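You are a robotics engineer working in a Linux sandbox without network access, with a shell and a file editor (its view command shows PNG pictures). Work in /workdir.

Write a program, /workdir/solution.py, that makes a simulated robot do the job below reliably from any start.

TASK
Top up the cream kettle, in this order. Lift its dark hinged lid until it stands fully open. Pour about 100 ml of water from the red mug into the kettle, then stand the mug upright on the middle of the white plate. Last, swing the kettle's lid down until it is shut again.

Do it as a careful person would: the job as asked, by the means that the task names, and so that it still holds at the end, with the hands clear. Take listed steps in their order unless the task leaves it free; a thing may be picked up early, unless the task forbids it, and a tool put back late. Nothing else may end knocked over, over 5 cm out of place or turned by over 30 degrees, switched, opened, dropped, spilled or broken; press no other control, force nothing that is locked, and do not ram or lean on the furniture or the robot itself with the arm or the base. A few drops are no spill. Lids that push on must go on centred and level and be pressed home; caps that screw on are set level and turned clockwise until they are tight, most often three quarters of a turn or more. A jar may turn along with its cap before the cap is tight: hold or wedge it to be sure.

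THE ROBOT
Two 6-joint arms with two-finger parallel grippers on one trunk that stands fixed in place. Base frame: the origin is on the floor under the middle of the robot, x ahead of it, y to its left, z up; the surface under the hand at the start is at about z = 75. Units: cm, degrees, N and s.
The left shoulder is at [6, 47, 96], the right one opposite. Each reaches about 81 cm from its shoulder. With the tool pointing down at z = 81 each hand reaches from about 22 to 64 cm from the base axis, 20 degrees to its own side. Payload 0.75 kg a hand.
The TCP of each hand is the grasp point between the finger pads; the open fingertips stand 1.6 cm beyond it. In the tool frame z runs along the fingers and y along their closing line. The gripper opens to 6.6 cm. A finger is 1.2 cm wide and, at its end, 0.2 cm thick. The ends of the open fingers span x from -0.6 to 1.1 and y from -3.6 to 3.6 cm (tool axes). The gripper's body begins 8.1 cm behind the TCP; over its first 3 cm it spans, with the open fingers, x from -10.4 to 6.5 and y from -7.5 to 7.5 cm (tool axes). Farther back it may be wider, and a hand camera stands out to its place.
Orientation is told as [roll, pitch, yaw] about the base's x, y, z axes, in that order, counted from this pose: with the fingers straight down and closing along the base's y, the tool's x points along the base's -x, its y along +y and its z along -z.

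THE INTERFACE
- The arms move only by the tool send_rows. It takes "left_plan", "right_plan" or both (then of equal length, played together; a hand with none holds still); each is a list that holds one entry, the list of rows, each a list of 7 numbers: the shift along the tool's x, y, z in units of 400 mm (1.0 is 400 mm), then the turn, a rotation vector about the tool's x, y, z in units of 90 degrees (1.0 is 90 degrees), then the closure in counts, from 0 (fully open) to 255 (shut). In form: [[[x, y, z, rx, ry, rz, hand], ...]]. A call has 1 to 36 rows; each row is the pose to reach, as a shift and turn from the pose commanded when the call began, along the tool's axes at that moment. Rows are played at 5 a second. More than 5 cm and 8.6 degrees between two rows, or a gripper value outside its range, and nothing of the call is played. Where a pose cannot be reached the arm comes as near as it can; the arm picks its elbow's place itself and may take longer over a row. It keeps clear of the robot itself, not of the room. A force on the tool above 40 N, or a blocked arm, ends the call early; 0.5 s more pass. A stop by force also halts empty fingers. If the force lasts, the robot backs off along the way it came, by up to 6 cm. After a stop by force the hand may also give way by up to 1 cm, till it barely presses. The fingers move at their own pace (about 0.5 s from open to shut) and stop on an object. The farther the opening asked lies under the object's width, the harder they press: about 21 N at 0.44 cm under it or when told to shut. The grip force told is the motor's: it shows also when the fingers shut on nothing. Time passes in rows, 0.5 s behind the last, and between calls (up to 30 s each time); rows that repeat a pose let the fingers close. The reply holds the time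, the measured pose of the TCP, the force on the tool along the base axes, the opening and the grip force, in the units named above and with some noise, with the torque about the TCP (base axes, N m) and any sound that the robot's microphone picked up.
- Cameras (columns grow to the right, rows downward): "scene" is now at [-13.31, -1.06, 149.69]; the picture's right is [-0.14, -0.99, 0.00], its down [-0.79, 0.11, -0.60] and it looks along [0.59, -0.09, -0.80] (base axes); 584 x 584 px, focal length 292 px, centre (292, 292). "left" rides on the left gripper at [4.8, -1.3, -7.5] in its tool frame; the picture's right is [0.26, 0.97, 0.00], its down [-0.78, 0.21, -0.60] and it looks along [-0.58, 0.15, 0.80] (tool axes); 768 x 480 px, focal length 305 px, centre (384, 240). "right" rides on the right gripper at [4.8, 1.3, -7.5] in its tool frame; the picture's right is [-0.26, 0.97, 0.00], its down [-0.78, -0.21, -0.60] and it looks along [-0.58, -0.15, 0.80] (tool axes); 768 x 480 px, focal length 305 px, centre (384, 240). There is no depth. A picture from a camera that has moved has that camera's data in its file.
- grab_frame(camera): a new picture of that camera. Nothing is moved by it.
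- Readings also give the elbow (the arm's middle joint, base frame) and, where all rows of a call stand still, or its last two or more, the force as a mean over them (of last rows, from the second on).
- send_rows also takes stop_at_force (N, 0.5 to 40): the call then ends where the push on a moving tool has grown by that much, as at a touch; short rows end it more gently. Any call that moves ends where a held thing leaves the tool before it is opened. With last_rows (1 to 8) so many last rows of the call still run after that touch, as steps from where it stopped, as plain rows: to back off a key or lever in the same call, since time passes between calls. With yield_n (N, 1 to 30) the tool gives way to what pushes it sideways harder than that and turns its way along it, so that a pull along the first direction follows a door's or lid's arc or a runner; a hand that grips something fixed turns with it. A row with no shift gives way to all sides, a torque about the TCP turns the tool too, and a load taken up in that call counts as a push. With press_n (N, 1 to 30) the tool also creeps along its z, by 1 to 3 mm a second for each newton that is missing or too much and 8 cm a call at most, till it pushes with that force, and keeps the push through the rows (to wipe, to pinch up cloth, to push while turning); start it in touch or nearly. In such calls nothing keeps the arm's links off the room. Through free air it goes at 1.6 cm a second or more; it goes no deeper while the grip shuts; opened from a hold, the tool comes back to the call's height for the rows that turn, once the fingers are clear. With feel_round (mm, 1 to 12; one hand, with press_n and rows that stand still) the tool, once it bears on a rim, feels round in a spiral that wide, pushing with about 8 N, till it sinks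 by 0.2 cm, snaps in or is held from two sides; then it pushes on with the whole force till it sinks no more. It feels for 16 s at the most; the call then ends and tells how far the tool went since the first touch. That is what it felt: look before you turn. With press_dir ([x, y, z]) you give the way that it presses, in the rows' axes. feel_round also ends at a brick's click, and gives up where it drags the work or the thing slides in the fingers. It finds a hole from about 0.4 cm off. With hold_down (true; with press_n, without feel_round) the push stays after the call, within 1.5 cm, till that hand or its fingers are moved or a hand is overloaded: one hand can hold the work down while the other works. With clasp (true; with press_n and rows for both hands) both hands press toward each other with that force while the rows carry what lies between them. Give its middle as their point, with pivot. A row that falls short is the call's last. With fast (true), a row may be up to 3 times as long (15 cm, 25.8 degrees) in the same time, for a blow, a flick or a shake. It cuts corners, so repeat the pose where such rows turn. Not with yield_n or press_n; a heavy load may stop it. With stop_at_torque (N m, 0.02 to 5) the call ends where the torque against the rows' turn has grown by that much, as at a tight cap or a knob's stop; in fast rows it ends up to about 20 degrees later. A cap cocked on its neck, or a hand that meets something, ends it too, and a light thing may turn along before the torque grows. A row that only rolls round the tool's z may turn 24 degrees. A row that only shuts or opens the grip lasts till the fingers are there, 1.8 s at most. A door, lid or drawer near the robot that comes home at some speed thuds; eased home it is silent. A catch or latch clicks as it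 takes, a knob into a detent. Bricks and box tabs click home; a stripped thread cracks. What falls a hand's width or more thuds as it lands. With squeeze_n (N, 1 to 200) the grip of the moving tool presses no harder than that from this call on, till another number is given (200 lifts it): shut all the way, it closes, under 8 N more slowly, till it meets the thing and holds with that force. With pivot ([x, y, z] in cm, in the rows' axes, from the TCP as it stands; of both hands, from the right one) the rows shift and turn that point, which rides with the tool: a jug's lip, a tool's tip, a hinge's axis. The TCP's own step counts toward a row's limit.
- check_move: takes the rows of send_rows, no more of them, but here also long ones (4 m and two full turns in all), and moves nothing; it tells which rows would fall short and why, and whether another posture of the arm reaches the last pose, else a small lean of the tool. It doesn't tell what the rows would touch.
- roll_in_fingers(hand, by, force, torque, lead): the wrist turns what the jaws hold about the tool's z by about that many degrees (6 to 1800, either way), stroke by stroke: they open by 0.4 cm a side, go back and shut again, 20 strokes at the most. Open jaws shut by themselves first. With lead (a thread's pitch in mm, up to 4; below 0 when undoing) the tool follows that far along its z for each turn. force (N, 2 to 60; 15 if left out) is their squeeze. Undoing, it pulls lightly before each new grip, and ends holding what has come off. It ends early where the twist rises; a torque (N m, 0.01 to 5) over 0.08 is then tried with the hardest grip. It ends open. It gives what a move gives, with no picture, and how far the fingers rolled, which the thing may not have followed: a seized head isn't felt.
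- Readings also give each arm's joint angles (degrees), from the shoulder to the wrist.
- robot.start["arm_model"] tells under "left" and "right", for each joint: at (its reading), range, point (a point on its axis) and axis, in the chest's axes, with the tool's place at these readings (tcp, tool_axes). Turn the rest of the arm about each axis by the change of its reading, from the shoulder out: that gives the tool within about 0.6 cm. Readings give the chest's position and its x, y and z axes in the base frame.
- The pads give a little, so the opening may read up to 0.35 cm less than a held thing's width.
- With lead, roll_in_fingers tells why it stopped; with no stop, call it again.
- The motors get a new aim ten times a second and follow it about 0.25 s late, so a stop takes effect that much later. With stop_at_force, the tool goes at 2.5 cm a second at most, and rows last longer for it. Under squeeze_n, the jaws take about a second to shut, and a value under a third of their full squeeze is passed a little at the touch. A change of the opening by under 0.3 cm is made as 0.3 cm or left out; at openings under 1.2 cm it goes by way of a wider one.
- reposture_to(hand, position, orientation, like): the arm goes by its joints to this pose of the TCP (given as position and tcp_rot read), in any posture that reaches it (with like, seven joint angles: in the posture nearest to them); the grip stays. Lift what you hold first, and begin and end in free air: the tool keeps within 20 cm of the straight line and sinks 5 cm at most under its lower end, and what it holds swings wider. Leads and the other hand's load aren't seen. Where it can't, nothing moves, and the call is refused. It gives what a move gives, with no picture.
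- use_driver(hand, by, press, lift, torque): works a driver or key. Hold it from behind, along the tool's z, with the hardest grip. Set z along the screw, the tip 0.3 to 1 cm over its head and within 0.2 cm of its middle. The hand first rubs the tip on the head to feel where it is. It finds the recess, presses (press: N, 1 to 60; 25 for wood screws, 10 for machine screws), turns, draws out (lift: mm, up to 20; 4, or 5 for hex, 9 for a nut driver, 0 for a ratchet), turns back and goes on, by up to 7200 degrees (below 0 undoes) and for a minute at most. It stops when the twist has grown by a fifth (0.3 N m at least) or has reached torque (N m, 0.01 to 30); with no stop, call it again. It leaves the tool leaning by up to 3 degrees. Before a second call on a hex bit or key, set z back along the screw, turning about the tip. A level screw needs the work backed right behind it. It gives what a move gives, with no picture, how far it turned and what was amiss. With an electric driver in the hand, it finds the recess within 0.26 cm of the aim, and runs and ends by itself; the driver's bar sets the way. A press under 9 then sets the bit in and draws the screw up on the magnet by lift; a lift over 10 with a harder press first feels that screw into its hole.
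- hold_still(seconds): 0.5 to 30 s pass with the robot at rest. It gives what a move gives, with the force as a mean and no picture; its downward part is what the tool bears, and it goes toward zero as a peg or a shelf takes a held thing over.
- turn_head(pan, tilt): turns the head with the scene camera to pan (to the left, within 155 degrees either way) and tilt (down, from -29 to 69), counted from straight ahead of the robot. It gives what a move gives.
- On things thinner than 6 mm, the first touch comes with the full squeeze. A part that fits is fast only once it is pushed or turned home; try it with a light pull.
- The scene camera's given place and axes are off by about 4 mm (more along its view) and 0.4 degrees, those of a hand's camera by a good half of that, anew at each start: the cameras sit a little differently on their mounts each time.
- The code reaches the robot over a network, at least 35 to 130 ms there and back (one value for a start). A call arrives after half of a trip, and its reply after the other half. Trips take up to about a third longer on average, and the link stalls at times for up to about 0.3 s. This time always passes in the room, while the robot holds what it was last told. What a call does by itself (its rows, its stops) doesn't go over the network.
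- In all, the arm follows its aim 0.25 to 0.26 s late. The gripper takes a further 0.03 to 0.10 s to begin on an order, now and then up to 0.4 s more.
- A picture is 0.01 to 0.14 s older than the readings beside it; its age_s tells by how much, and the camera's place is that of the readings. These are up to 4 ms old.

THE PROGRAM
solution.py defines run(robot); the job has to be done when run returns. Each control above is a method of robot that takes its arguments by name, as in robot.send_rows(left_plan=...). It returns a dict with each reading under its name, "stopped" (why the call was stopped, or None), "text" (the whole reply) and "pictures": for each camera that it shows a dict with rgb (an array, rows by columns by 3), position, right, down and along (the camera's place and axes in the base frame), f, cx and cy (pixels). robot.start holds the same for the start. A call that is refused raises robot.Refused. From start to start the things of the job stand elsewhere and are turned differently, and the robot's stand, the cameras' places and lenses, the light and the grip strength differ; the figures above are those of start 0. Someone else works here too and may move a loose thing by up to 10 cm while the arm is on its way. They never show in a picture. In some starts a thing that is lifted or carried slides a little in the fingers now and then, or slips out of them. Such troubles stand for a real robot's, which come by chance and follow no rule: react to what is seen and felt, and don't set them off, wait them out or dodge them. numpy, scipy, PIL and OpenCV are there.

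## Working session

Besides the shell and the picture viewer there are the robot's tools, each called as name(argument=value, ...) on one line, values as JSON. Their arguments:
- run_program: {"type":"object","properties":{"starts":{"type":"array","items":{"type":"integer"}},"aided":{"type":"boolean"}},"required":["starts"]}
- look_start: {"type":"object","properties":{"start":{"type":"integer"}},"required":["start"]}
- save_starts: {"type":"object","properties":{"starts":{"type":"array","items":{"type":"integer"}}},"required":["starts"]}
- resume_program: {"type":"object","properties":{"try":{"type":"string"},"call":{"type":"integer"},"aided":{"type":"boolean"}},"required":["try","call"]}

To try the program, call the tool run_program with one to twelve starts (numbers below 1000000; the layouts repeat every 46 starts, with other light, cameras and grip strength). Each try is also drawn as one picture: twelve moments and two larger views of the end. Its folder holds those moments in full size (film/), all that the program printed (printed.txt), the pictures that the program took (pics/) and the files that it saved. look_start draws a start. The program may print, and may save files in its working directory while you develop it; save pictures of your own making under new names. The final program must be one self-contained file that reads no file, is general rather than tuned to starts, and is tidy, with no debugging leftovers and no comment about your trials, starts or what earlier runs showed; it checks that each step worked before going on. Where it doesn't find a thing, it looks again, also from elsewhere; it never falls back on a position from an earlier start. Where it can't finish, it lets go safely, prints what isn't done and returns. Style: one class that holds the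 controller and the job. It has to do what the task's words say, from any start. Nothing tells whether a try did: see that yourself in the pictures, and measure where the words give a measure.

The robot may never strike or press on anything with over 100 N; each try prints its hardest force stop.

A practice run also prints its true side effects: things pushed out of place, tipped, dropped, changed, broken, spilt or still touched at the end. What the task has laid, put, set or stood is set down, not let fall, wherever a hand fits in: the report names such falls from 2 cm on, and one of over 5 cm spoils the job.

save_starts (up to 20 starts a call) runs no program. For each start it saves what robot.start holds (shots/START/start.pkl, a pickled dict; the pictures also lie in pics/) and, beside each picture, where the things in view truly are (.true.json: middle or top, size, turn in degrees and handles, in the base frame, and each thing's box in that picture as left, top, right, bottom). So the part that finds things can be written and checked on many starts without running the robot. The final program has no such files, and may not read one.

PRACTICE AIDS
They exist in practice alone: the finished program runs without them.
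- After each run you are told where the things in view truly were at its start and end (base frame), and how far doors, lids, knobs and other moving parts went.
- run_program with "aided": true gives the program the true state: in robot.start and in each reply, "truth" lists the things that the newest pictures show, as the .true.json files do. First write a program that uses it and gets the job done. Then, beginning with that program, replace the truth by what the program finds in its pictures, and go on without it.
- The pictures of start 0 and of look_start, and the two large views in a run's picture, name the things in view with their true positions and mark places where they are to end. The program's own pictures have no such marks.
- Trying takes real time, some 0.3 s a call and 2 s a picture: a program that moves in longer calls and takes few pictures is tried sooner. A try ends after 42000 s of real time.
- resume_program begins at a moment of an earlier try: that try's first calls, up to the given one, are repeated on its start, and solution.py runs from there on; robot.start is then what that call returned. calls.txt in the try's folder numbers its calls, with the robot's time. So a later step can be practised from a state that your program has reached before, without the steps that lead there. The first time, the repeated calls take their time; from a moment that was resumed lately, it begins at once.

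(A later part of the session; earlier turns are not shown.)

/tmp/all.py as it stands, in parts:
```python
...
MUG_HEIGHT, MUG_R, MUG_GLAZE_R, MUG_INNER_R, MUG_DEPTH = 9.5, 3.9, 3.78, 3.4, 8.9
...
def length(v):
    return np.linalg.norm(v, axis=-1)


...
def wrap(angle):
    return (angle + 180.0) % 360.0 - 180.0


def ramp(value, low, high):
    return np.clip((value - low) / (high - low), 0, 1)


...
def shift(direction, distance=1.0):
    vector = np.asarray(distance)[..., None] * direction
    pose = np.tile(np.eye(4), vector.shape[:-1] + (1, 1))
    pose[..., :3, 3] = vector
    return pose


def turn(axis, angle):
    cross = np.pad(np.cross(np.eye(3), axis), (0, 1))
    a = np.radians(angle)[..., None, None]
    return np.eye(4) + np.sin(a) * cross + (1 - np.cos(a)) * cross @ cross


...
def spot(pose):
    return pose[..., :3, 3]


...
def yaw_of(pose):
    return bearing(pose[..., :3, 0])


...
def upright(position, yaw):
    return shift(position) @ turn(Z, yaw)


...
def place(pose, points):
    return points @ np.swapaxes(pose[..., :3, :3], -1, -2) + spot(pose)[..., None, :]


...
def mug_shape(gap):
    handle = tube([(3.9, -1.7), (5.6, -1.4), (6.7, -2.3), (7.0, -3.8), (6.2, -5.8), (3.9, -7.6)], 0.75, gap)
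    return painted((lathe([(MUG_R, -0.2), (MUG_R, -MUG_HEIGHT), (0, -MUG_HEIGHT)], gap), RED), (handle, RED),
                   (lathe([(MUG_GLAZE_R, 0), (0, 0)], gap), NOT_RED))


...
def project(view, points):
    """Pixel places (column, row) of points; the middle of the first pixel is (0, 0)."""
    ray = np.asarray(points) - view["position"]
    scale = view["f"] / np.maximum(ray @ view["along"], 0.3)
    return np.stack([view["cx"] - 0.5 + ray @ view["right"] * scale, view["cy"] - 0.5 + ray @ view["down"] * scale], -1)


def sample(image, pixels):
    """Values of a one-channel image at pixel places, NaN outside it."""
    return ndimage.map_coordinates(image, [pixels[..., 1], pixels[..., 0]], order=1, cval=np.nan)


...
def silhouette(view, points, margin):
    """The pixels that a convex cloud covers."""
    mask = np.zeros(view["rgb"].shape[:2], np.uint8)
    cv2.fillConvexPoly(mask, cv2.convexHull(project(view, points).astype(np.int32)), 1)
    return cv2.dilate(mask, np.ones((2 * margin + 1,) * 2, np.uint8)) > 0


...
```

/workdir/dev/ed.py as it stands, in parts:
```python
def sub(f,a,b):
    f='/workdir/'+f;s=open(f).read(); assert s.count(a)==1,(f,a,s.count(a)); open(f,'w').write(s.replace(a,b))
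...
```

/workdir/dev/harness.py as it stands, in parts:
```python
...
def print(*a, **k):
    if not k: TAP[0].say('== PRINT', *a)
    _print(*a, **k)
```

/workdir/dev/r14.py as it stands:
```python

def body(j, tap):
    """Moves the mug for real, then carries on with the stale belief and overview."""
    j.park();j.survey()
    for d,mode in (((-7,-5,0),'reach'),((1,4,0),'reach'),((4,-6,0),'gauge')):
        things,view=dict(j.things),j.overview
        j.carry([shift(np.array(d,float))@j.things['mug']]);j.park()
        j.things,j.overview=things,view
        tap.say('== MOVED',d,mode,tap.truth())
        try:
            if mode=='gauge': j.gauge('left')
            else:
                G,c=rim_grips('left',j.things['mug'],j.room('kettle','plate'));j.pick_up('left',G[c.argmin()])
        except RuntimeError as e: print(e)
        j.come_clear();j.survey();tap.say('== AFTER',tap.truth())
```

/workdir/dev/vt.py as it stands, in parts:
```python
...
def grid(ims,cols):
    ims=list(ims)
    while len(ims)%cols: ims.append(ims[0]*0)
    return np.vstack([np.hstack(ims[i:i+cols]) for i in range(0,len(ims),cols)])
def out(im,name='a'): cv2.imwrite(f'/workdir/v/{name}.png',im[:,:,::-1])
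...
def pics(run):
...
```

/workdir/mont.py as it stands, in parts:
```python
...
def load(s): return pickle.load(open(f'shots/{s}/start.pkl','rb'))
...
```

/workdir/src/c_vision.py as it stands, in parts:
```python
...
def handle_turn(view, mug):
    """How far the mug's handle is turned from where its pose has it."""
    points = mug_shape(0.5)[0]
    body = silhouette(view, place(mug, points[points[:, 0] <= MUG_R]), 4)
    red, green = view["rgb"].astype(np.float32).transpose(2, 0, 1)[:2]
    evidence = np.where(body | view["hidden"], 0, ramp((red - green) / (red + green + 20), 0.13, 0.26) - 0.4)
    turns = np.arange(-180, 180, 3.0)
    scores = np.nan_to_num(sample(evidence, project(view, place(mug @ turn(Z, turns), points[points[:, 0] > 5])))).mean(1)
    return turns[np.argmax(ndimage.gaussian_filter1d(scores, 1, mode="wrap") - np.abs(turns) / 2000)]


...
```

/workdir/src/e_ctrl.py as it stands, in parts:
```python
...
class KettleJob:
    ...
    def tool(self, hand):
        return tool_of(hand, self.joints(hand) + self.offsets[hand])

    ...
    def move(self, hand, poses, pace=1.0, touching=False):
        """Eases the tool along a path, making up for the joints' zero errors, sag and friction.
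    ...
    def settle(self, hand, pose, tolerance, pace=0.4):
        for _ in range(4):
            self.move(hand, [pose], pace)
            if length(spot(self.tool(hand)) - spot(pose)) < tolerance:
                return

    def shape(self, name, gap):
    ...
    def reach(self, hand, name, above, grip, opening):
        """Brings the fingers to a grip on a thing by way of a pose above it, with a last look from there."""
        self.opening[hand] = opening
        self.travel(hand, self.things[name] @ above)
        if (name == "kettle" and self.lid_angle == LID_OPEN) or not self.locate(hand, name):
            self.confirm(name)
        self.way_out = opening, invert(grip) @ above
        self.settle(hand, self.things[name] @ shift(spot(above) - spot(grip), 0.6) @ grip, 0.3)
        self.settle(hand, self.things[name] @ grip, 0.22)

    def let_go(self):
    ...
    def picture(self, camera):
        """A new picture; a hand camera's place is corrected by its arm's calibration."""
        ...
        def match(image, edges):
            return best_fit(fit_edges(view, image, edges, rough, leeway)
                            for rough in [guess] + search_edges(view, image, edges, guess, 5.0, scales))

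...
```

```bash
cd /workdir/dev; python3 -c "
import vt,cv2
P=vt.pics('048_start74')
vt.out(vt.grid([cv2.resize(p['rgb'],(576,360)) for p in P[-2:]],2))"; grep -ln "handle_turn" *.py; cat ../src/c_vision.py | sed -n 1,217p
```

```text
# ---------------------------------------------------------------- pictures

def project(view, points):
    """Pixel places (column, row) of points; the middle of the first pixel is (0, 0)."""
    ray = np.asarray(points) - view["position"]
    scale = view["f"] / np.maximum(ray @ view["along"], 0.3)
    return np.stack([view["cx"] - 0.5 + ray @ view["right"] * scale, view["cy"] - 0.5 + ray @ view["down"] * scale], -1)


def sample(image, pixels):
    """Values of a one-channel image at pixel places, NaN outside it."""
    return ndimage.map_coordinates(image, [pixels[..., 1], pixels[..., 0]], order=1, cval=np.nan)


def level_grid(centre, half, cell):
    steps = np.arange(-half, half + cell / 2, cell)
    return centre + steps[:, None, None] * X + steps[None, :, None] * Y


def colour_maps(view):
    """How much of each of the five colours every pixel has, with the wooden table as the reference."""
    rgb = view["rgb"].astype(np.float32)
    table = project(view, level_grid(np.array([50, 0, TABLE_Z]), 40, 1.0)).reshape(-1, 2)
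    seen = np.column_stack([sample(rgb[..., k], table) for k in range(3)])
    wood = seen[seen[:, 0] > 1.25 * seen[:, 2] + 8]
    if len(wood) > 50:
        rgb *= np.array([185, 148, 100], np.float32) / np.median(wood, 0)
    r, g, b = rgb.transpose(2, 0, 1)
    grey = 1 - ramp((r - b) / (r + b + 20), 0.1, 0.22)
    red = ramp((r - g) / (r + g + 20), 0.17, 0.33)
    light = ramp(g, 85, 125)
    return np.stack([(1 - light) * np.maximum(grey, 1 - ramp(r, 50, 90)) * (1 - red), light * grey, red, 1 - red,
                     (1 - grey) * (1 - red) * ramp(r, 50, 90)])


def render(view, points):
    """The indices of a cloud's points that are the nearest in their pixels."""
    pixels = np.rint(project(view, points)).astype(int)
    order = np.argsort(points @ view["along"])
    _, first = np.unique(pixels[order, 0] * 100003 + pixels[order, 1], return_index=True)
    return order[first]


def agreement(view, maps, points, colours):
    """The share of the points (last but one axis) that show their colour."""
    pixels = project(view, points)
    total = sum(np.nan_to_num(sample(maps[c], pixels[..., colours == c, :])).sum(-1) for c in np.unique(colours))
    return total / len(colours)


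def outline_share(view, points, colours):
    """The share of a painted cloud's outline along which the picture has an edge."""
    shown = render(view, points)
    pixels = np.rint(project(view, points[shown])).astype(int)
    corner = pixels.min(0) - 6
    mask = np.zeros((pixels.max(0) - corner + 7)[::-1], np.uint8)
    mask[pixels[:, 1] - corner[1], pixels[:, 0] - corner[0]] = 1
    mask = cv2.morphologyEx(mask, cv2.MORPH_CLOSE, np.ones((3, 3), np.uint8))
    rows, columns = np.nonzero(mask > cv2.erode(mask, np.ones((3, 3), np.uint8)))
    down, right = np.gradient(ndimage.gaussian_filter(mask.astype(float), 1.5))
    normals = unit(np.column_stack([right[rows, columns], down[rows, columns]]) + 1e-9)
    probes = np.column_stack([columns, rows]) + corner
    step = [np.nan_to_num(sample(c, probes + 1.5 * normals) - sample(c, probes - 1.5 * normals))
            for c in np.log(view["rgb"].astype(np.float32) + 20).transpose(2, 0, 1)]
    return ramp(np.abs(step).max(0), 0.08, 0.25).mean()


def match_shape(view, maps, shape, position, yaws):
    """Slides and turns an upright shape near a place till it covers most of its colours."""
    points, colours = shape

    def slide(start, yaw, half, cell):
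        turned = place(turn(Z, yaw), points)
        shown = render(view, start + turned)
        places = level_grid(start, half, cell).reshape(-1, 3)
        shares = agreement(view, maps, places[:, None] + turned[shown], colours[shown])
        return {"score": (shares.max() - 0.25) * len(shown), "share": shares.max(), "at": places[shares.argmax()], "yaw": yaw}

    def best_of(start, some_yaws, half, cell):
        return max((slide(start, yaw, half, cell) for yaw in some_yaws), key=lambda found: found["score"])

    best = best_of(slide(position, yaws[0], 3.0, 0.6)["at"], yaws, 1.0, 0.5)
    if len(yaws) > 1:
        best = best_of(best["at"], best["yaw"] + np.arange(-8, 9, 2), 0.6, 0.2)
    best = slide(best["at"], best["yaw"], 0.5, 0.1)
    pose = upright(best["at"], best["yaw"])
    return {"pose": pose, "score": best["score"], "quality": best["share"] * outline_share(view, place(pose, points), colours)}


def likely_places(view, maps, shape, height, ring, count):
    """Places on the table where the picture shows the round part of a shape and little of its colour beside it."""
    points, colours = shape
    places = level_grid(np.array([50, 0, TABLE_Z + height]), 62, 1.0)[25:92]
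    middle = places[33, 62]
    shown = render(view, middle + points)
    shown = shown[np.hypot(points[shown, 0], points[shown, 1]) < ring - 1.5]
    shown = shown[::len(shown) // 150 + 1]
    score = np.min([agreement(view, maps, places[:, :, None] + points[part], colours[part])
                    for part in (shown[colours[shown] == c] for c in np.unique(colours[shown]))], 0)
    around = circle(ring, count=24)
    score -= 0.5 * agreement(view, maps, places[:, :, None] + around, np.full(24, colours[shown].min()))
    peaks = np.argwhere(score == ndimage.maximum_filter(score, 9))
    return [places[i, j] for i, j in sorted(peaks, key=lambda ij: -score[ij[0], ij[1]])[:count]]


def find_shape(view, maps, shape, height, ring, yaws):
    """The best match for an upright shape anywhere on the table."""
    matches = [match_shape(view, maps, shape, position, yaws) for position in likely_places(view, maps, shape, height, ring, 4)]
    return max(matches, key=lambda match: match["quality"])


def find_things(view):
    """The matches for those of the kettle, the mug and the plate that a picture of the head camera shows."""
    maps, all_round = colour_maps(view), range(0, 360, 10)
    kettle = find_shape(view, maps, kettle_shape(0.22, 0.0), KETTLE_HEIGHT, 9.5, all_round)
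    mug = find_shape(view, maps, mug_shape(0.18), MUG_HEIGHT, 6.5, all_round)
    maps[PALE, silhouette(view, place(mug["pose"], mug_shape(1.0)[0]), 1)] = 0.8
    plate = find_shape(view, maps, plate_shape(0.22), PLATE_HEIGHT, 11.6, [0])
    if length((spot(mug["pose"]) - spot(plate["pose"]))[:2]) < PLATE_R:
        ray = view["position"] - spot(mug["pose"])
        mug["pose"] = shift(ray, PLATE_WELL / ray[2]) @ mug["pose"]
    return {name: match for name, match, least in (("kettle", kettle, 0.45), ("mug", mug, 0.4), ("plate", plate, 0.5))
            if match["quality"] > least}


def silhouette(view, points, margin):
    """The pixels that a convex cloud covers."""
    mask = np.zeros(view["rgb"].shape[:2], np.uint8)
    cv2.fillConvexPoly(mask, cv2.convexHull(project(view, points).astype(np.int32)), 1)
    return cv2.dilate(mask, np.ones((2 * margin + 1,) * 2, np.uint8)) > 0


def finger_mask(view, tool, opening):
    """Where a hand camera sees its own fingers."""
    fingers = [finger_shape(side, opening, 0.6) for side in (-1, 1)]
    return np.any([silhouette(view, place(tool, finger[(finger[:, 2] > back) & (finger[:, 2] < front)]), 10)
                   for finger in fingers for back, front in ((-4.3, 2), (-7, -4.1))], 0)


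def brightness(view):
    """A picture in which the lid is dark against the kettle and the table."""
    image = np.log(view["rgb"].astype(np.float32) + 15) @ np.float32([1.3, 0, -0.75])
    return np.where(view["hidden"], np.nan, cv2.GaussianBlur(image, (0, 0), 0.8))


def warmth(view):
    """A picture in which white glaze is dark against the mug's red and the table."""
    image = np.log(view["rgb"].astype(np.float32) + 15) @ np.float32([1.2, -0.6, -0.6])
    return np.where(view["hidden"], np.nan, cv2.GaussianBlur(image, (0, 0), 0.8))


def edge(points, sign=1.0):
    """An edge along points that run anticlockwise from above; sign 1: the feature grows outward, 0: either way."""
    return np.column_stack([points, unit(np.gradient(points, axis=0)), np.full(len(points), sign)])


def search_edges(view, feature, edges, pose, reach, scales):
    """Moves a level outline over the picture, by scales nearer and farther too; gives the poses that meet most edges."""
    cell, half, span = 0.15, 80, int(reach / 0.15)
    plan = sample(feature, project(view, level_grid(spot(pose), (span + half) * cell, cell)))
    slopes = [np.nan_to_num(s) for s in np.gradient(cv2.GaussianBlur(plan, (0, 0), 1.2))]
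    slopes = [s - cv2.GaussianBlur(s, (0, 0), 3.0) for s in slopes]
    slopes = [np.float32(s / (np.hypot(*slopes) + 0.025)) for s in slopes]
    points = place(attitude(pose), edges[:, :3])
    outward = np.cross(place(attitude(pose), edges[:, 3:6]), Z) * edges[:, 6:]
    scores = np.zeros((len(scales), 2 * span + 1, 2 * span + 1))
    for score, scale in zip(scores, scales):
        for slope, part in zip(slopes, outward.T):
            kernel = np.zeros((2 * half + 1,) * 2, np.float32)
            np.add.at(kernel, tuple((np.rint(points[:, :2] * scale / cell).astype(int) + half).T), part)
            score += cv2.filter2D(slope, -1, kernel)[half:-half, half:-half]
    peaks = np.argwhere(scores == ndimage.maximum_filter(scores, (5, 7, 7)))
    poses = []
    for layer, *cells in peaks[np.argsort(-scores[tuple(peaks.T)])[:5]]:
        seen = spot(pose) + np.r_[(np.array(cells) - span) * cell, 0]
        poses.append(shift(view["position"] + (seen - view["position"]) / scales[layer]) @ attitude(pose))
    return poses


def fit_edges(view, feature, edges, pose, leeway, widths=(0.6, 0.35, 0.2, 0.12)):
    """Draws a pose onto the picture's edges, searching ever narrower bands.

    leeway tells how freely it may shift and turn. Returns the pose and the share of the edges in view that were met.
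    """
    def posed(change):
        return pose @ shift(change[:3]) @ twist(change[3:])

    def misses(change):
        return ((project(view, place(posed(change), edges[:, :3])) - found) * normals).sum(1)

    def residuals(change):
        miss = misses(change) / (band / 5)
        return np.r_[weight * np.sign(miss) * band / 5 * np.sqrt(np.log1p(miss ** 2)), 3 * change / leeway]

    change = np.zeros(6)
    for width in widths:
        now = posed(change)
        pixels = project(view, place(now, edges[:, :3]))
        along = unit(project(view, place(now, edges[:, :3] + 0.01 * edges[:, 3:6])) - pixels)
        normals = np.column_stack([-along[:, 1], along[:, 0]])
        band = max(3.0, width * view["f"] / length(spot(now) - view["position"]))
        steps = np.arange(-band, band + 0.01, 0.25)
        probes = pixels[:, None] + steps[:, None] * normals[:, None]
        rise = np.nan_to_num(sample(feature, probes + normals[:, None]) - sample(feature, probes - normals[:, None]))
        rise = ndimage.gaussian_filter(rise, (0.6, 1.5))
        rise = np.where(edges[:, 6:] == 0, np.abs(rise), rise * edges[:, 6:])
        found = pixels + steps[rise.argmax(1), None] * normals
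        weight = ramp(rise.max(1), 0.025, 0.08)
        change = optimize.least_squares(residuals, change, max_nfev=25).x
    in_view = max(np.isfinite(sample(feature, pixels)).sum(), 0.3 * len(edges))
    return posed(change), np.sum(weight * (np.abs(misses(change)) < max(1.5, band / 3))) / in_view


def best_fit(fits):
    return max(fits, key=lambda fit: fit[1])
```

View /workdir/v/a.png

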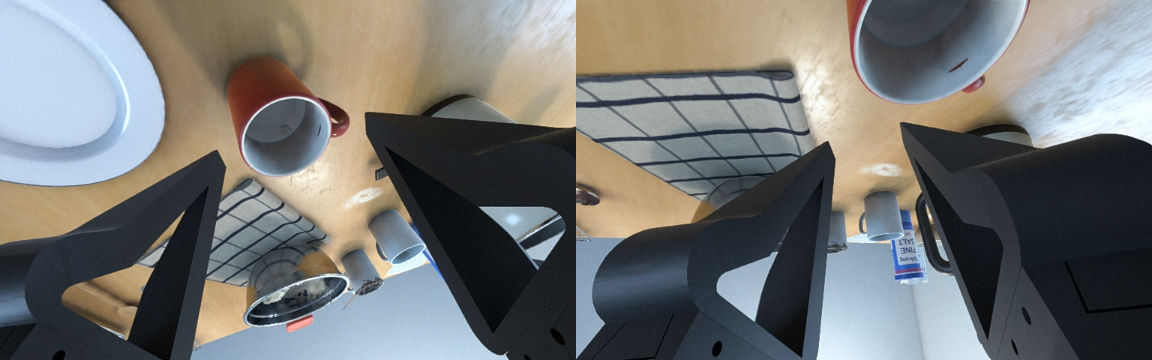

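```bash
cd /workdir/dev; cat > q51.py <<'E'
import pickle,sys,glob,os,numpy as np,vt
np.set_printoptions(precision=2,suppress=True,linewidth=200)
exec(''.join(open(f).read() for f in sorted(glob.glob('/workdir/src/[a-g]_*.py'))))
class R:
    def __init__(s,p): s.p=p; s.start=p['last']
    def grab_frame(s,camera): return {'pictures':{camera:s.p}}
out=[]
for run in sorted(os.listdir('/workdir/runs')):
    if run[:3] not in ('037','041','043','048'): continue
    L=vt.log(run)
    for p in vt.pics(run):
        if not p['tag'].endswith('locate') or p['call']+1>=len(L): continue
        a,b=p['job']['things']['mug'],L[p['call']+1][1]['job']['things']['mug']
        if np.allclose(a,b) or 'mug' not in p['T']: continue
        j=KettleJob(R(p));j.offsets=p['job']['offsets'];j.camera_shift=p['job']['camera_shift']
        v=j.picture(p['cam']);v={k:v[k] for k in ('rgb','position','right','down','along','f','cx','cy','hidden','pose')}
        out.append(dict(run=run,call=p['call'],tag=p['tag'],view=v,before=a,after=b,true=p['T']['mug']['yaw']))
pickle.dump(out,open('/tmp/handles.pkl','wb'))
print(len(out))
e=np.array([wrap(yaw_of(o['after'])-o['true']) for o in out]);print(np.percentile(np.abs(e),[50,90,95,99]))
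for o,x in zip(out,e):
    if abs(x)>10: print(o['run'],o['call'],o['tag'],'before %.0f after %.0f'%(wrap(yaw_of(o['before'])-o['true']),x))
E
python3 q51.py
```

```text
326
[2.01 5.08 5.93 9.72]
041_start64 85 pick_up>reach>locate before 2 after -13
048_start74 29 pick_up>reach>locate before -4 after 65
```

```bash
cd /workdir/dev; cat > q52.py <<'E'
import pickle,sys,glob,os,numpy as np,vt
np.set_printoptions(precision=2,suppress=True,linewidth=200)
exec(''.join(open(f).read() for f in sorted(glob.glob('/workdir/src/[a-g]_*.py'))))
O=pickle.load(open('/tmp/handles.pkl','rb'))
def sc(view,mug):
    points = mug_shape(0.5)[0]
    body = silhouette(view, place(mug, points[points[:, 0] <= MUG_R]), 4)
    red, green = view["rgb"].astype(np.float32).transpose(2, 0, 1)[:2]
    evidence = np.where(body | view["hidden"], 0, ramp((red - green) / (red + green + 20), 0.13, 0.26) - 0.4)
    turns = np.arange(-180, 180, 3.0)
    scores = np.nan_to_num(sample(evidence, project(view, place(mug @ turn(Z, turns), points[points[:, 0] > 5])))).mean(1)
    s=ndimage.gaussian_filter1d(scores, 1, mode="wrap");i=np.argmax(s - np.abs(turns) / 2000)
    return turns[i],s[i],s[60]
R=[]
for o in O:
    m=upright(spot(o['after']),yaw_of(o['before']));t,s,s0=sc(o['view'],m)
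    R.append((s,s0,t,wrap(yaw_of(m)-o['true']),wrap(yaw_of(m)+t-o['true']),'reach' in o['tag']))
R=np.array(R);R=R[R[:,0].argsort()];print(R[:25]);print(np.percentile(R[:,0],[10,25,50,90]))
print(R[np.abs(R[:,2])>10])
E
python3 q52.py
```

```text
[[ -0.05  -0.07   9.    -5.94   3.06   0.  ]
 [ -0.05  -0.05   3.     3.82   6.82   0.  ]
 [ -0.04  -0.05   3.     3.77   6.77   0.  ]
 [ -0.04  -0.04   0.     6.34   6.34   0.  ]
 [ -0.04  -0.04   0.    -0.34  -0.34   0.  ]
 [ -0.04  -0.04   3.    -0.08   2.92   0.  ]
 [ -0.04  -0.04   0.     1.86   1.86   0.  ]
 [ -0.04  -0.04   0.     5.38   5.38   0.  ]
 [ -0.04  -0.04  -3.     2.91  -0.09   0.  ]
 [ -0.04  -0.04   0.    -0.34  -0.34   0.  ]
 [ -0.04  -0.04   0.     3.86   3.86   0.  ]
 [ -0.04  -0.04   0.    -3.    -3.     0.  ]
 [ -0.03  -0.03   0.     1.83   1.83   0.  ]
 [ -0.03  -0.05   6.   -11.98  -5.98   0.  ]
 [ -0.03  -0.03   0.     2.48   2.48   0.  ]
 [ -0.03  -0.03   0.     5.74   5.74   0.  ]
 [ -0.03  -0.03   0.     1.98   1.98   0.  ]
 [ -0.03  -0.03   0.     2.88   2.88   0.  ]
 [ -0.03  -0.03   0.     1.88   1.88   0.  ]
 [ -0.03  -0.03   3.     3.99   6.99   1.  ]
 [ -0.03  -0.03   3.     1.5    4.5    0.  ]
 [ -0.03  -0.03   3.    -6.    -3.     0.  ]
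 [ -0.03  -0.03   0.     5.67   5.67   0.  ]
 [ -0.03  -0.03   3.     2.03   5.03   0.  ]
 [ -0.03  -0.04   3.     0.8    3.8    0.  ]]
[-0.02  0.    0.12  0.26]
[[  -0.     -0.06  -12.      9.93   -2.07    0.  ]
 [  -0.     -0.04   69.     -3.88   65.12    1.  ]
 [   0.01    0.    -15.      2.01  -12.99    1.  ]
 [   0.22    0.11  -12.      9.85   -2.15    0.  ]
 [   0.25   -0.4   144.   -142.      2.      0.  ]
 [   0.26   -0.12   18.    -16.6     1.4     0.  ]]
```

```bash
cd /workdir/dev; cat > q53.py <<'E'
import re,glob,numpy as np
M=[]
for f in sorted(glob.glob('/workdir/runs/04[13]*/dev.txt')+glob.glob('/workdir/runs/037*/dev.txt')):
    L=[l for l in open(f) if re.match(r'\d+ ',l)]
    for a,b in zip(L,L[1:]):
        if 'reach>settle>move' in a and 'reach>settle>move' not in b:
            e=np.array(re.search(r' e \[(.*?)\]',a)[1].split(),float);M.append((np.linalg.norm(e),f[14:26],a[:4],b.split()[1]))
M.sort();print(len(M),np.percentile([m[0] for m in M],[50,90,99]));[print(m) for m in M[-6:]]
E
python3 q53.py; cat ed.py; sed -n 1,96p ../src/d_plan.py; sed -n 160,230p ../src/d_plan.py; sed -n 240,300p ../src/c_vision.py
```

```text
170 [0.57445626 1.2364803  1.66049892]
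(np.float64(1.4866068747318506), '043_start113', '227 ', 'swing_by_knob>pinch>grip')
(np.float64(1.5033296378372907), '041_start72/', '181 ', 'swing_by_knob>pinch>grip')
(np.float64(1.568438714135812), '037_start50/', '194 ', 'pick_up>pinch>grip')
(np.float64(1.6309506430300091), '041_start64/', '34 r', 'open_lid>unlatch>grip')
(np.float64(1.7262676501632068), '041_start61/', '154 ', 'pick_up>pinch>grip')
(np.float64(1.969771560359221), '037_start68/', '188 ', 'swing_by_knob>pinch>grip')
def sub(f,a,b):
    f='/workdir/'+f;s=open(f).read(); assert s.count(a)==1,(f,a,s.count(a)); open(f,'w').write(s.replace(a,b))
def between(f,a,b,new):
    f='/workdir/'+f;s=open(f).read(); i=s.index(a); j=len(s) if b is None else s.index(b,i+1); open(f,'w').write(s[:i]+new+s[j:])
# ---------------------------------------------------------------- grips and paths

PAD, FINGERTIP = np.array([0.2, 0, 0.7]), np.array([0.2, 0, 1.6])
RIM_DEPTH = 2.1
TOO_COSTLY = 25.0
BACK = shift(Z, -4.5)  # in the tool's frame
OVER_RIM = shift(Z, 7.5)  # in the mug's frame
OUT_OF_SPOUT = shift(np.array([-2.1, 0, 2.8]))  # in the kettle's frame
PRY_OPENING, KNOB_OPENING, FORK_OPENING, RIM_OPENING = 2.0, 4.6, 5.6, 3.2


def path_strain(hand, paths):
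    """The worst strain along each path; a path on which a joint would have to go the other way round is ruled out."""
    jumps = np.abs(np.diff(joints_of(hand, paths), axis=-2)).max((-1, -2))
    return np.where(jumps < 100, strain(hand, paths).max(-1), np.inf)


def cheapest(costs, further_cost):
    """The index and total of the cheapest choice; further costs are worked out only while they can matter."""
    best = 0, np.inf
    for index in np.argsort(costs):
        if costs[index] >= min(best[1], TOO_COSTLY):
            break
        best = min(best, (index, costs[index] + further_cost(index)), key=lambda choice: choice[1])
    return best


def knob_grip(lid_angle, swivel, lean_shut, lean_open):
    """The tool on the lid's knob, in the kettle's frame; the knob may pivot between the pads as the lid rises."""
    lean = lean_shut + (lean_open - lean_shut) * ramp(lid_angle, 0, LID_OPEN)
    return lid_pose(lid_angle) @ shift(KNOB) @ turn(Z, swivel) @ DOWN @ turn(Y, lean) @ shift(-PAD)


def plan_knob(hand, kettle):
    """The cost of swinging the lid by its knob, and the best (swivel, lean_shut, lean_open) for it."""
    leans = range(-50, 51, 10)
    grips = combinations(range(0, 360, 10), leans, leans)
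    paths = kettle @ knob_grip(np.linspace(0, LID_OPEN + 6, 8), *grips[..., None])
    paths = np.concatenate([paths[:, :1] @ BACK, paths, paths[:, -1:] @ BACK], 1)
    pivoting = np.abs(grips[2] - grips[1])
    costs = path_strain(hand, paths) + (pivoting / 45) ** 2 + ((grips[1] - 10) / 45) ** 2 + (grips[2] / 55) ** 4
    room, body = cKDTree(place(kettle, kettle_shape(0.7)[0])), hand_shape(2.0)
    index, cost = cheapest(costs, lambda i: crowding(hand, paths[i], room, body, 4.0).max())
    return cost, grips[:, index]


def pry_grip(swivel, side, lean):
    """The fingertips between the kettle's rim and the lid's knob, in the kettle's frame, set to spread the two apart.

    Fingers that lean far over rest higher on the rim, so they have to spread more level to meet the knob.
    """
    off_lid_edge, slope = shift(X, -(swivel / 48) ** 2), 38 - 14 * ramp(np.abs(lean), 35, 58)
    return (off_lid_edge @ shift(KNOB) @ turn(Z, swivel) @ shift(np.array([-2.6, 0, -1.6])) @ turn(Y, 180 - slope)
            @ turn(Z, 90 * side) @ turn(Y, lean) @ shift(np.array([-PAD[0], 0, -0.85])))


def plan_pry(hand, kettle):
    """The cost of prying the lid off its catch, and the best grip for it."""
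    swivel, side, lean = combinations(range(-40, 41, 5), (-1, 1), range(-70, 71, 5))
    grips = pry_grip(swivel, side, lean)
    costs = path_strain(hand, kettle @ np.stack([OUT_OF_SPOUT @ grips, grips], 1))
    costs += (swivel / 20) ** 2 + (lean / 35) ** 2 + (lean / 55) ** 8
    return costs.min(), grips[costs.argmin()]


def plan_press(hand, kettle):
    """The cost of setting the shut fingertips on the lid beside its knob, and the best pose for it."""
    beside, swivel, lean = combinations((-2.4, 2.4), range(0, 360, 15), range(-50, 51, 10))
    touches = shift(np.array([-3.0, 0, 1.0])) @ shift(Y, beside) @ turn(Z, swivel) @ DOWN @ turn(Y, lean) @ shift(-FINGERTIP)
    paths = kettle @ np.stack([touches @ BACK, touches], 1)
    costs = (path_strain(hand, paths) + (lean / 30) ** 2 + ramp(joints_of(hand, paths[:, 1])[:, 2], 90, 50)
             + crowding(hand, paths[:, 1], cKDTree(place(kettle, KNOB[None])), hand_shape(1.0, 0), 2.0))
    return costs.min(), touches[costs.argmin()]


def fork_path(shutting, side, lean_shut, lean_open, flatter):
    """The open fingers astride the lid's front edge, in the kettle's frame: the lower one goes in at the spout.

    Each stage gives the lid's angle, the lower fingertip's x and z in the lid's frame, and the fingers' slope. To
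    shut the lid the fork sits deeper, so that the upper finger draws it over. For a kettle that is hard to reach, the
    hand leans sideways or slopes less.
    """
    gap = [(LID_AJAR, -8.5, 4.3, 55), (LID_AJAR, -5.4, 0.4, 55), (LID_AJAR, -3.7, -1.2, 55), (14, -2.2, -1.5, 50)]
    if shutting:
        stages = (gap + [(45, -1.6, -0.5, 50), (LID_OPEN, 1.0, -0.9, 55), (LID_OPEN, -6.5, -2.2, 55)])[::-1]
    else:
        stages = gap + [(45, -1.6, 0, 42), (LID_OPEN + 2, -2.0, 0, 35), (LID_OPEN, -5.0, -3.5, 35)]
    angle, x, z, slope = ndimage.zoom(np.array(stages, float), ((6 * len(stages) - 5) / len(stages), 1), order=1).T
    tips = spot(lid_pose(angle) @ shift(X, x) @ shift(Z, z))
    raised = ramp(angle, 14, LID_OPEN)
    return (shift(tips) @ turn(Y, 90 + slope - flatter * raised) @ shift(np.array([-FORK_OPENING / 2, 0, 0])) @ turn(Z, 90 * side)
            @ turn(Y, lean_shut + (lean_open - lean_shut) * raised) @ shift(-FINGERTIP))


def plan_fork(hand, kettle, shutting):
    """The cost of swinging the lid with the open fingers, and the best path for it."""
    index, cost = cheapest(costs, lambda i: crowding(hand, paths[i], room, body, 3.0).max())
    return cost, ways[:, index]


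def plan_take(hand, kettle, mug, tilts, room):
    """The cost of taking a standing mug and pouring from it, and the best grip for both."""
    grips, costs = rim_grips(hand, mug, room)
    index, cost = cheapest(costs, lambda i: plan_pour(hand, kettle, mug, grips[i], tilts, room)[0])
    return cost, grips[index]


def plan_carry(hand, mug, goal, room):
    """The cost of carrying a standing mug to a goal, and the best grip for it."""
    grips, costs = rim_grips(hand, mug, room)
    costs += rim_grips(hand, goal, room)[1] + np.abs(joints_of(hand, goal @ grips) - joints_of(hand, mug @ grips)).max(1) / 200
    return costs.min(), grips[costs.argmin()]


def best_plan(plans, purpose):
    """The cheapest of some (cost, ...) plans, without its cost."""
    cost, *plan = min(plans, key=lambda plan: plan[0])
    if cost >= TOO_COSTLY:
        raise RuntimeError(f"no arm reaches well enough to {purpose}")
    return plan


def viewpoints(hand, name, thing, camera_in_tool, room, count):
    """Tool poses from which the hand camera sees a thing well, with the wrist in postures as unlike as can be."""
    slants = (22, 30, 38) if name == "mug" else (10, 25, 40, 55)
    around, slant, distance, roll, higher, aside = combinations(range(0, 360, 20), slants, (16, 19, 24), range(0, 360, 30),
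                                                                (0, 10, 20), (-22, 0, 22))
    cameras = (thing @ turn(Z, around) @ turn(Y, slant) @ shift(Z, distance) @ DOWN @ turn(Z, roll)
               @ turn(Y, aside) @ turn(X, -higher))
    tools = cameras @ invert(camera_in_tool)
    sight_lines = np.linspace(spot(cameras), spot(thing), 14)[:-3]
    costs = (strain(hand, tools) + np.abs(distance - 19) / 7 + np.abs(higher - 10) / 16 + np.abs(aside) / 35
             + ramp(slant, 40, 70) + unease(ramp(room.query(sight_lines, distance_upper_bound=3)[0].min(0), 0.8, 2)))
    if name == "kettle":  # from over the handle, the knob hides the spout
        costs += 0.5 * ramp(slant * np.cos(np.radians(around)), 20, 35)
    for limit in (0.4, 1, 1.6, 2.5, 5):
        good = costs < limit
        good[good] = costs[good] + crowding(hand, tools[good], room, hand_shape(2.5, FULL_OPENING), 6.0) < limit
        if good.sum() > 3 * (count - 1):
            break
    tools = tools[good]
    if len(tools) < count:
        raise RuntimeError(f"the {hand} hand can't get a look")
    postures = joints_of(hand, tools) * [0, 0, 0, 1, 1.5, 0.4]
    chosen = [length(postures - postures.mean(0)).argmin()]
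    while len(chosen) < count:
        chosen.append(length(postures[:, None] - postures[chosen]).min(1).argmax())
    return tools[sorted(chosen, key=lambda index: postures[index, 5])]


def fit_offsets(hand, joints, seen_from_tool, guess):
    """The joints' zero errors and the camera's shift that make sightings of a standing thing agree, and the misses."""
    def sightings(x):
        return tool_of(hand, joints + x[:6]) @ shift(x[6:]) @ seen_from_tool

    def residuals(x):
        poses = sightings(x)
        middle, yaws = spot(poses).mean(0), wrap(yaw_of(poses) - yaw_of(guess))
        return np.r_[(spot(poses) - middle).ravel() / 0.15, (middle - spot(guess)) / [1.0, 1.0, 0.1],
                     np.degrees(poses[:, :2, 2]).ravel() / 3, yaws / 8, x / [2.5, 0.7, 0.7, 4, 2, 2.5, 0.25, 0.25, 0.3]]

    x = optimize.least_squares(residuals, np.zeros(9), loss="soft_l1").x
    return x[:6], x[6:], length(spot(sightings(x)) - np.median(spot(sightings(x)), 0))


def bare_share(view, maps, points):
    """The share of the points (last but one axis) at which a picture shows the bare table."""
    return agreement(view, maps, points, np.full(points.shape[-2], WOOD))


def lid_edges(eye, angle):
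    """The lowered lid's edges as they show from a place in the kettle's frame."""
    sides = np.vstack([edge(circle(LID_R, 0.3, start, start + 110, 50)) for start in (22, -132)])
    sides[np.sum((eye - sides[:, :3])[:, :2] * sides[:, :2], 1) > 0, 2] = 0
    sides[:, :3] = place(lid_pose(angle), sides[:, :3])
    cut = place(lid_pose(angle), polyline([(LID_CUT_X, 3.6, 0.4), (LID_CUT_X, -3.6, 0.4)], 0.2))
    front = np.vstack([edge(with_spout(circle(MOUTH_R, 0, 148, 214, 36))), edge(cut, 0)])
    edges = np.vstack([sides, front[eye[0] - front[:, 0] < 0.9 * eye[2]]])
    return edges[length(np.cross(KNOB - eye, unit(edges[:, :3] - eye))) > KNOB_R]


def mug_edges(eye):
    """The mug's rim and, as they show from a place beside it in its frame, its flanks and foot."""
    if length(eye[:2]) < MUG_R + 0.8:
        return MUG_RIM
    half = np.degrees(np.arccos(MUG_R / length(eye[:2])))
    foot = circle(MUG_R, 0.4 - MUG_HEIGHT, bearing(eye) - half, bearing(eye) + half)
    return np.vstack([MUG_RIM, edge(polyline([foot[0] + 8 * Z, *foot, foot[-1] + 8 * Z], 0.5), -1)])


def fit_hold(view, tool, mug_in_tool):
    """The held mug's pose in the tool's frame, however far it has slid, and how credible that is."""
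    image = warmth(view)

    def refine(mug, widths):
        edges = mug_edges(spot(invert(tool @ mug) @ view["pose"]))
        edges = np.column_stack([place(mug, edges[:, :3]), place(attitude(mug), edges[:, 3:6]), edges[:, 6]])
        moved, share = fit_edges(view, image, edges, tool, IN_HAND, widths)
        mug = invert(tool) @ moved @ mug
        return mug, share - ramp(length(twist_of(mug @ invert(mug_in_tool))), 12, 100)

    best = refine(mug_in_tool, (0.35, 0.18, 0.1))
    for down, aside in itertools.product((0, 1.5, 3, -1), (0, 1, -1)):
        if best[1] < 0.8:
            rough = refine(shift(np.array([aside, 0, down])) @ mug_in_tool, (1.2, 0.7, 0.35))[0]
            best = best_fit([best, refine(rough, (0.35, 0.18, 0.1))])
    return best


def mouth_is_open(view, kettle):
    """Whether the kettle's far rim shows as a thin pale line over its black inner wall; a lowered lid hides both."""
    blue = np.where(view["hidden"], np.nan, np.log(view["rgb"][..., 2] + 15.0))
    outward = circle(1, 0, -130, 130)
    outward = outward[outward @ spot(invert(kettle) @ view["pose"]) < 1]
    across = sample(blue, project(view, place(kettle, np.arange(4.4, 7.0, 0.05)[:, None, None] * outward)))
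    inner, rim, outer = across[:-18], across[9:-9], across[18:]
    line = np.nan_to_num(ramp(rim - inner, 0.6, 1.0) * ramp(rim - outer, 0, 0.15)).max(0)
    return np.sum(line[np.isfinite(rim).all(0)] - 0.5) > 0


MUG_RIM, PLATE_RIM = edge(circle(MUG_GLAZE_R)), edge(circle(PLATE_R))
MOUTH_RIM = edge(with_spout(circle(MOUTH_R, 0, 20, 340)))
LOOSE, STANDING, IN_HAND = np.array([[9, 9, 9, 6, 6, 10], [9, 9, 0.3, 0.7, 0.7, 10], [1, 0.15, 1, 8, 30, 10]])
```

```bash
cd /workdir/dev; cat > q53.py <<'E'
import pickle,glob,numpy as np
exec(''.join(open(f).read() for f in sorted(glob.glob('/workdir/src/[a-g]_*.py'))))
M=[]
for f in sorted(glob.glob('/workdir/runs/04[13]*/log.pkl')+glob.glob('/workdir/runs/037*/log.pkl')):
    L=pickle.load(open(f,'rb'))
    for i,((t,r),(t2,r2)) in enumerate(zip(L,L[1:])):
        if 'settle>move' not in t: continue
        h='left' if 'left_plan' in r['args'] else 'right'
        if t2==t and np.allclose(r['job']['aimed'][h],r2['job']['aimed'][h]): continue
        j=KettleJob(type('R',(),{'start':r}));j.offsets=r['job']['offsets']
        M.append((round(float(length(spot(j.tool(h))-spot(r['job']['aimed'][h]))),2),f[14:26],i,t,t2))
M.sort();print(len(M),np.percentile([m[0] for m in M],[50,90,99]));[print(m) for m in M[-8:]]
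E
python3 q53.py
```

```text
430 [0.17   0.28   0.4942]
(0.45, '041_start51/', 120, 'tip>settle>move', 'pour>tip>move')
(0.48, '043_start102', 112, 'reach>settle>move', 'open_lid>unlatch>grip')
(0.48, '043_start79/', 132, 'tip>settle>move', 'pour>tip>move')
(0.5, '041_start65/', 185, 'reach>settle>move', 'pick_up>pinch>grip')
(0.53, '041_start61/', 168, 'tip>settle>move', 'pour>tip>move')
(0.59, '041_start64/', 135, 'tip>settle>move', 'pour>tip>move')
(0.69, '043_start102', 35, 'reach>settle>move', 'open_lid>unlatch>grip')
(1.55, '041_start61/', 124, 'set_down>settle>move', 'come_clear>let_go>grip')
```

```bash
cd /workdir/dev; cat > _e.py <<'E'
from ed import *
sub('src/c_vision.py','''"""How far the mug's handle is turned from where its pose has it."""''','''"""How far the mug's handle is turned from where its pose has it; a hidden handle counts as not turned."""''')
sub('src/c_vision.py','''- np.abs(turns) / 2000)]''','''- np.sqrt(np.abs(turns)) / 80)]''')
sub('src/e_ctrl.py','''        for _ in range(4):
            self.move(hand, [pose], pace)
            if length(spot(self.tool(hand)) - spot(pose)) < tolerance:
                return
''','''        """Moves to a pose and corrects a few times; tells how far off the tool stays."""
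        for _ in range(4):
            self.move(hand, [pose], pace)
            miss = length(spot(self.tool(hand)) - spot(pose))
            if miss < tolerance:
                break
        return miss
''')
sub('src/e_ctrl.py','''        self.settle(hand, self.things[name] @ shift(spot(above) - spot(grip), 0.6) @ grip, 0.3)
        self.settle(hand, self.things[name] @ grip, 0.22)
''','''        for share, tolerance in ((0.6, 0.3), (0, 0.22)):
            if self.settle(hand, self.things[name] @ shift(spot(above) - spot(grip), share) @ grip, tolerance) > 1.1:
                raise RuntimeError(f"the {hand} fingers don't get to the {name}")
''')
E
python3 _e.py; cat > q52.py <<'E'
import pickle,glob,numpy as np
exec(''.join(open(f).read() for f in sorted(glob.glob('/workdir/src/[a-g]_*.py'))))
O=pickle.load(open('/tmp/handles.pkl','rb'))
for d in (0,20,-45,120):
    e=[wrap(yaw_of(o['before'])+d+handle_turn(o['view'],upright(spot(o['after']),yaw_of(o['before'])+d))-o['true']) for o in O]
    print(d,np.percentile(np.abs(e),[50,90,95,99,100]).round(1))
E
python3 q52.py; python3 res.py 043_start74 60 r14.py
```

```text
0 [ 1.9  4.9  5.5  6.4 12. ]
20 [ 3.1 21.  22.9 25.8 29.9]
-45 [  2.2  38.3  45.5 112.3 117.3]
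120 [  3.  144.4 163.  175.6 176.9]
```

resume_program(try="043_start74", call=60, aided=true)

```text
start 74: the program ran to its end; ended at 546 s after 139 calls; force stops 0; side effects: mug tipped; spilled 147 ml or g; something was spilt; picture: runs/049_start74/film.png
truly, at the start (base frame, cm): kettle lid middle [54.5, 34.9, 94.9], turned to -0.0 degrees (shut 0.0, open 82.0); mug middle [41.8, 7.1, 79.7], turned 80.0 degrees; kettle middle [57.3, 34.2, 84.8], turned -13.0 degrees; side plate middle [37.6, -13.9, 76.1], turned 159.0 degrees
truly, at the end (base frame, cm): kettle lid middle [59.4, 33.8, 100.6], turned to 81.9 degrees (shut 0.0, open 82.0); mug middle [33.2, 2.5, 78.1], turned -148.0 degrees; kettle middle [57.3, 34.2, 84.8], turned -13.0 degrees; side plate middle [38.1, -13.9, 76.1], turned 165.0 degrees; lid middle [62.0, 57.0, 85.3], turned -80.0 degrees; choc spread jar middle [62.0, 57.0, 80.5], turned -80.0 degrees
truly, parts that move: kettle lid turns from 0 (shut) to 82 (open) degrees: -0 at the start, -0 to 81.9 on the way, 81.9 at the end; kettle switch turns from 0 (shut) to 14 (open) degrees: 0 at the start, 0 to 0 on the way, 0 at the end
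the mug isn't where it was
can't see into the mug
~~~~~~~~~~~~~~^^
  File "solution.py", line 1059, in survey
    raise RuntimeError("can't see the " + " or the ".join(sorted({"kettle", "mug", "plate"} - set(found))))
RuntimeError: can't see the mug
```

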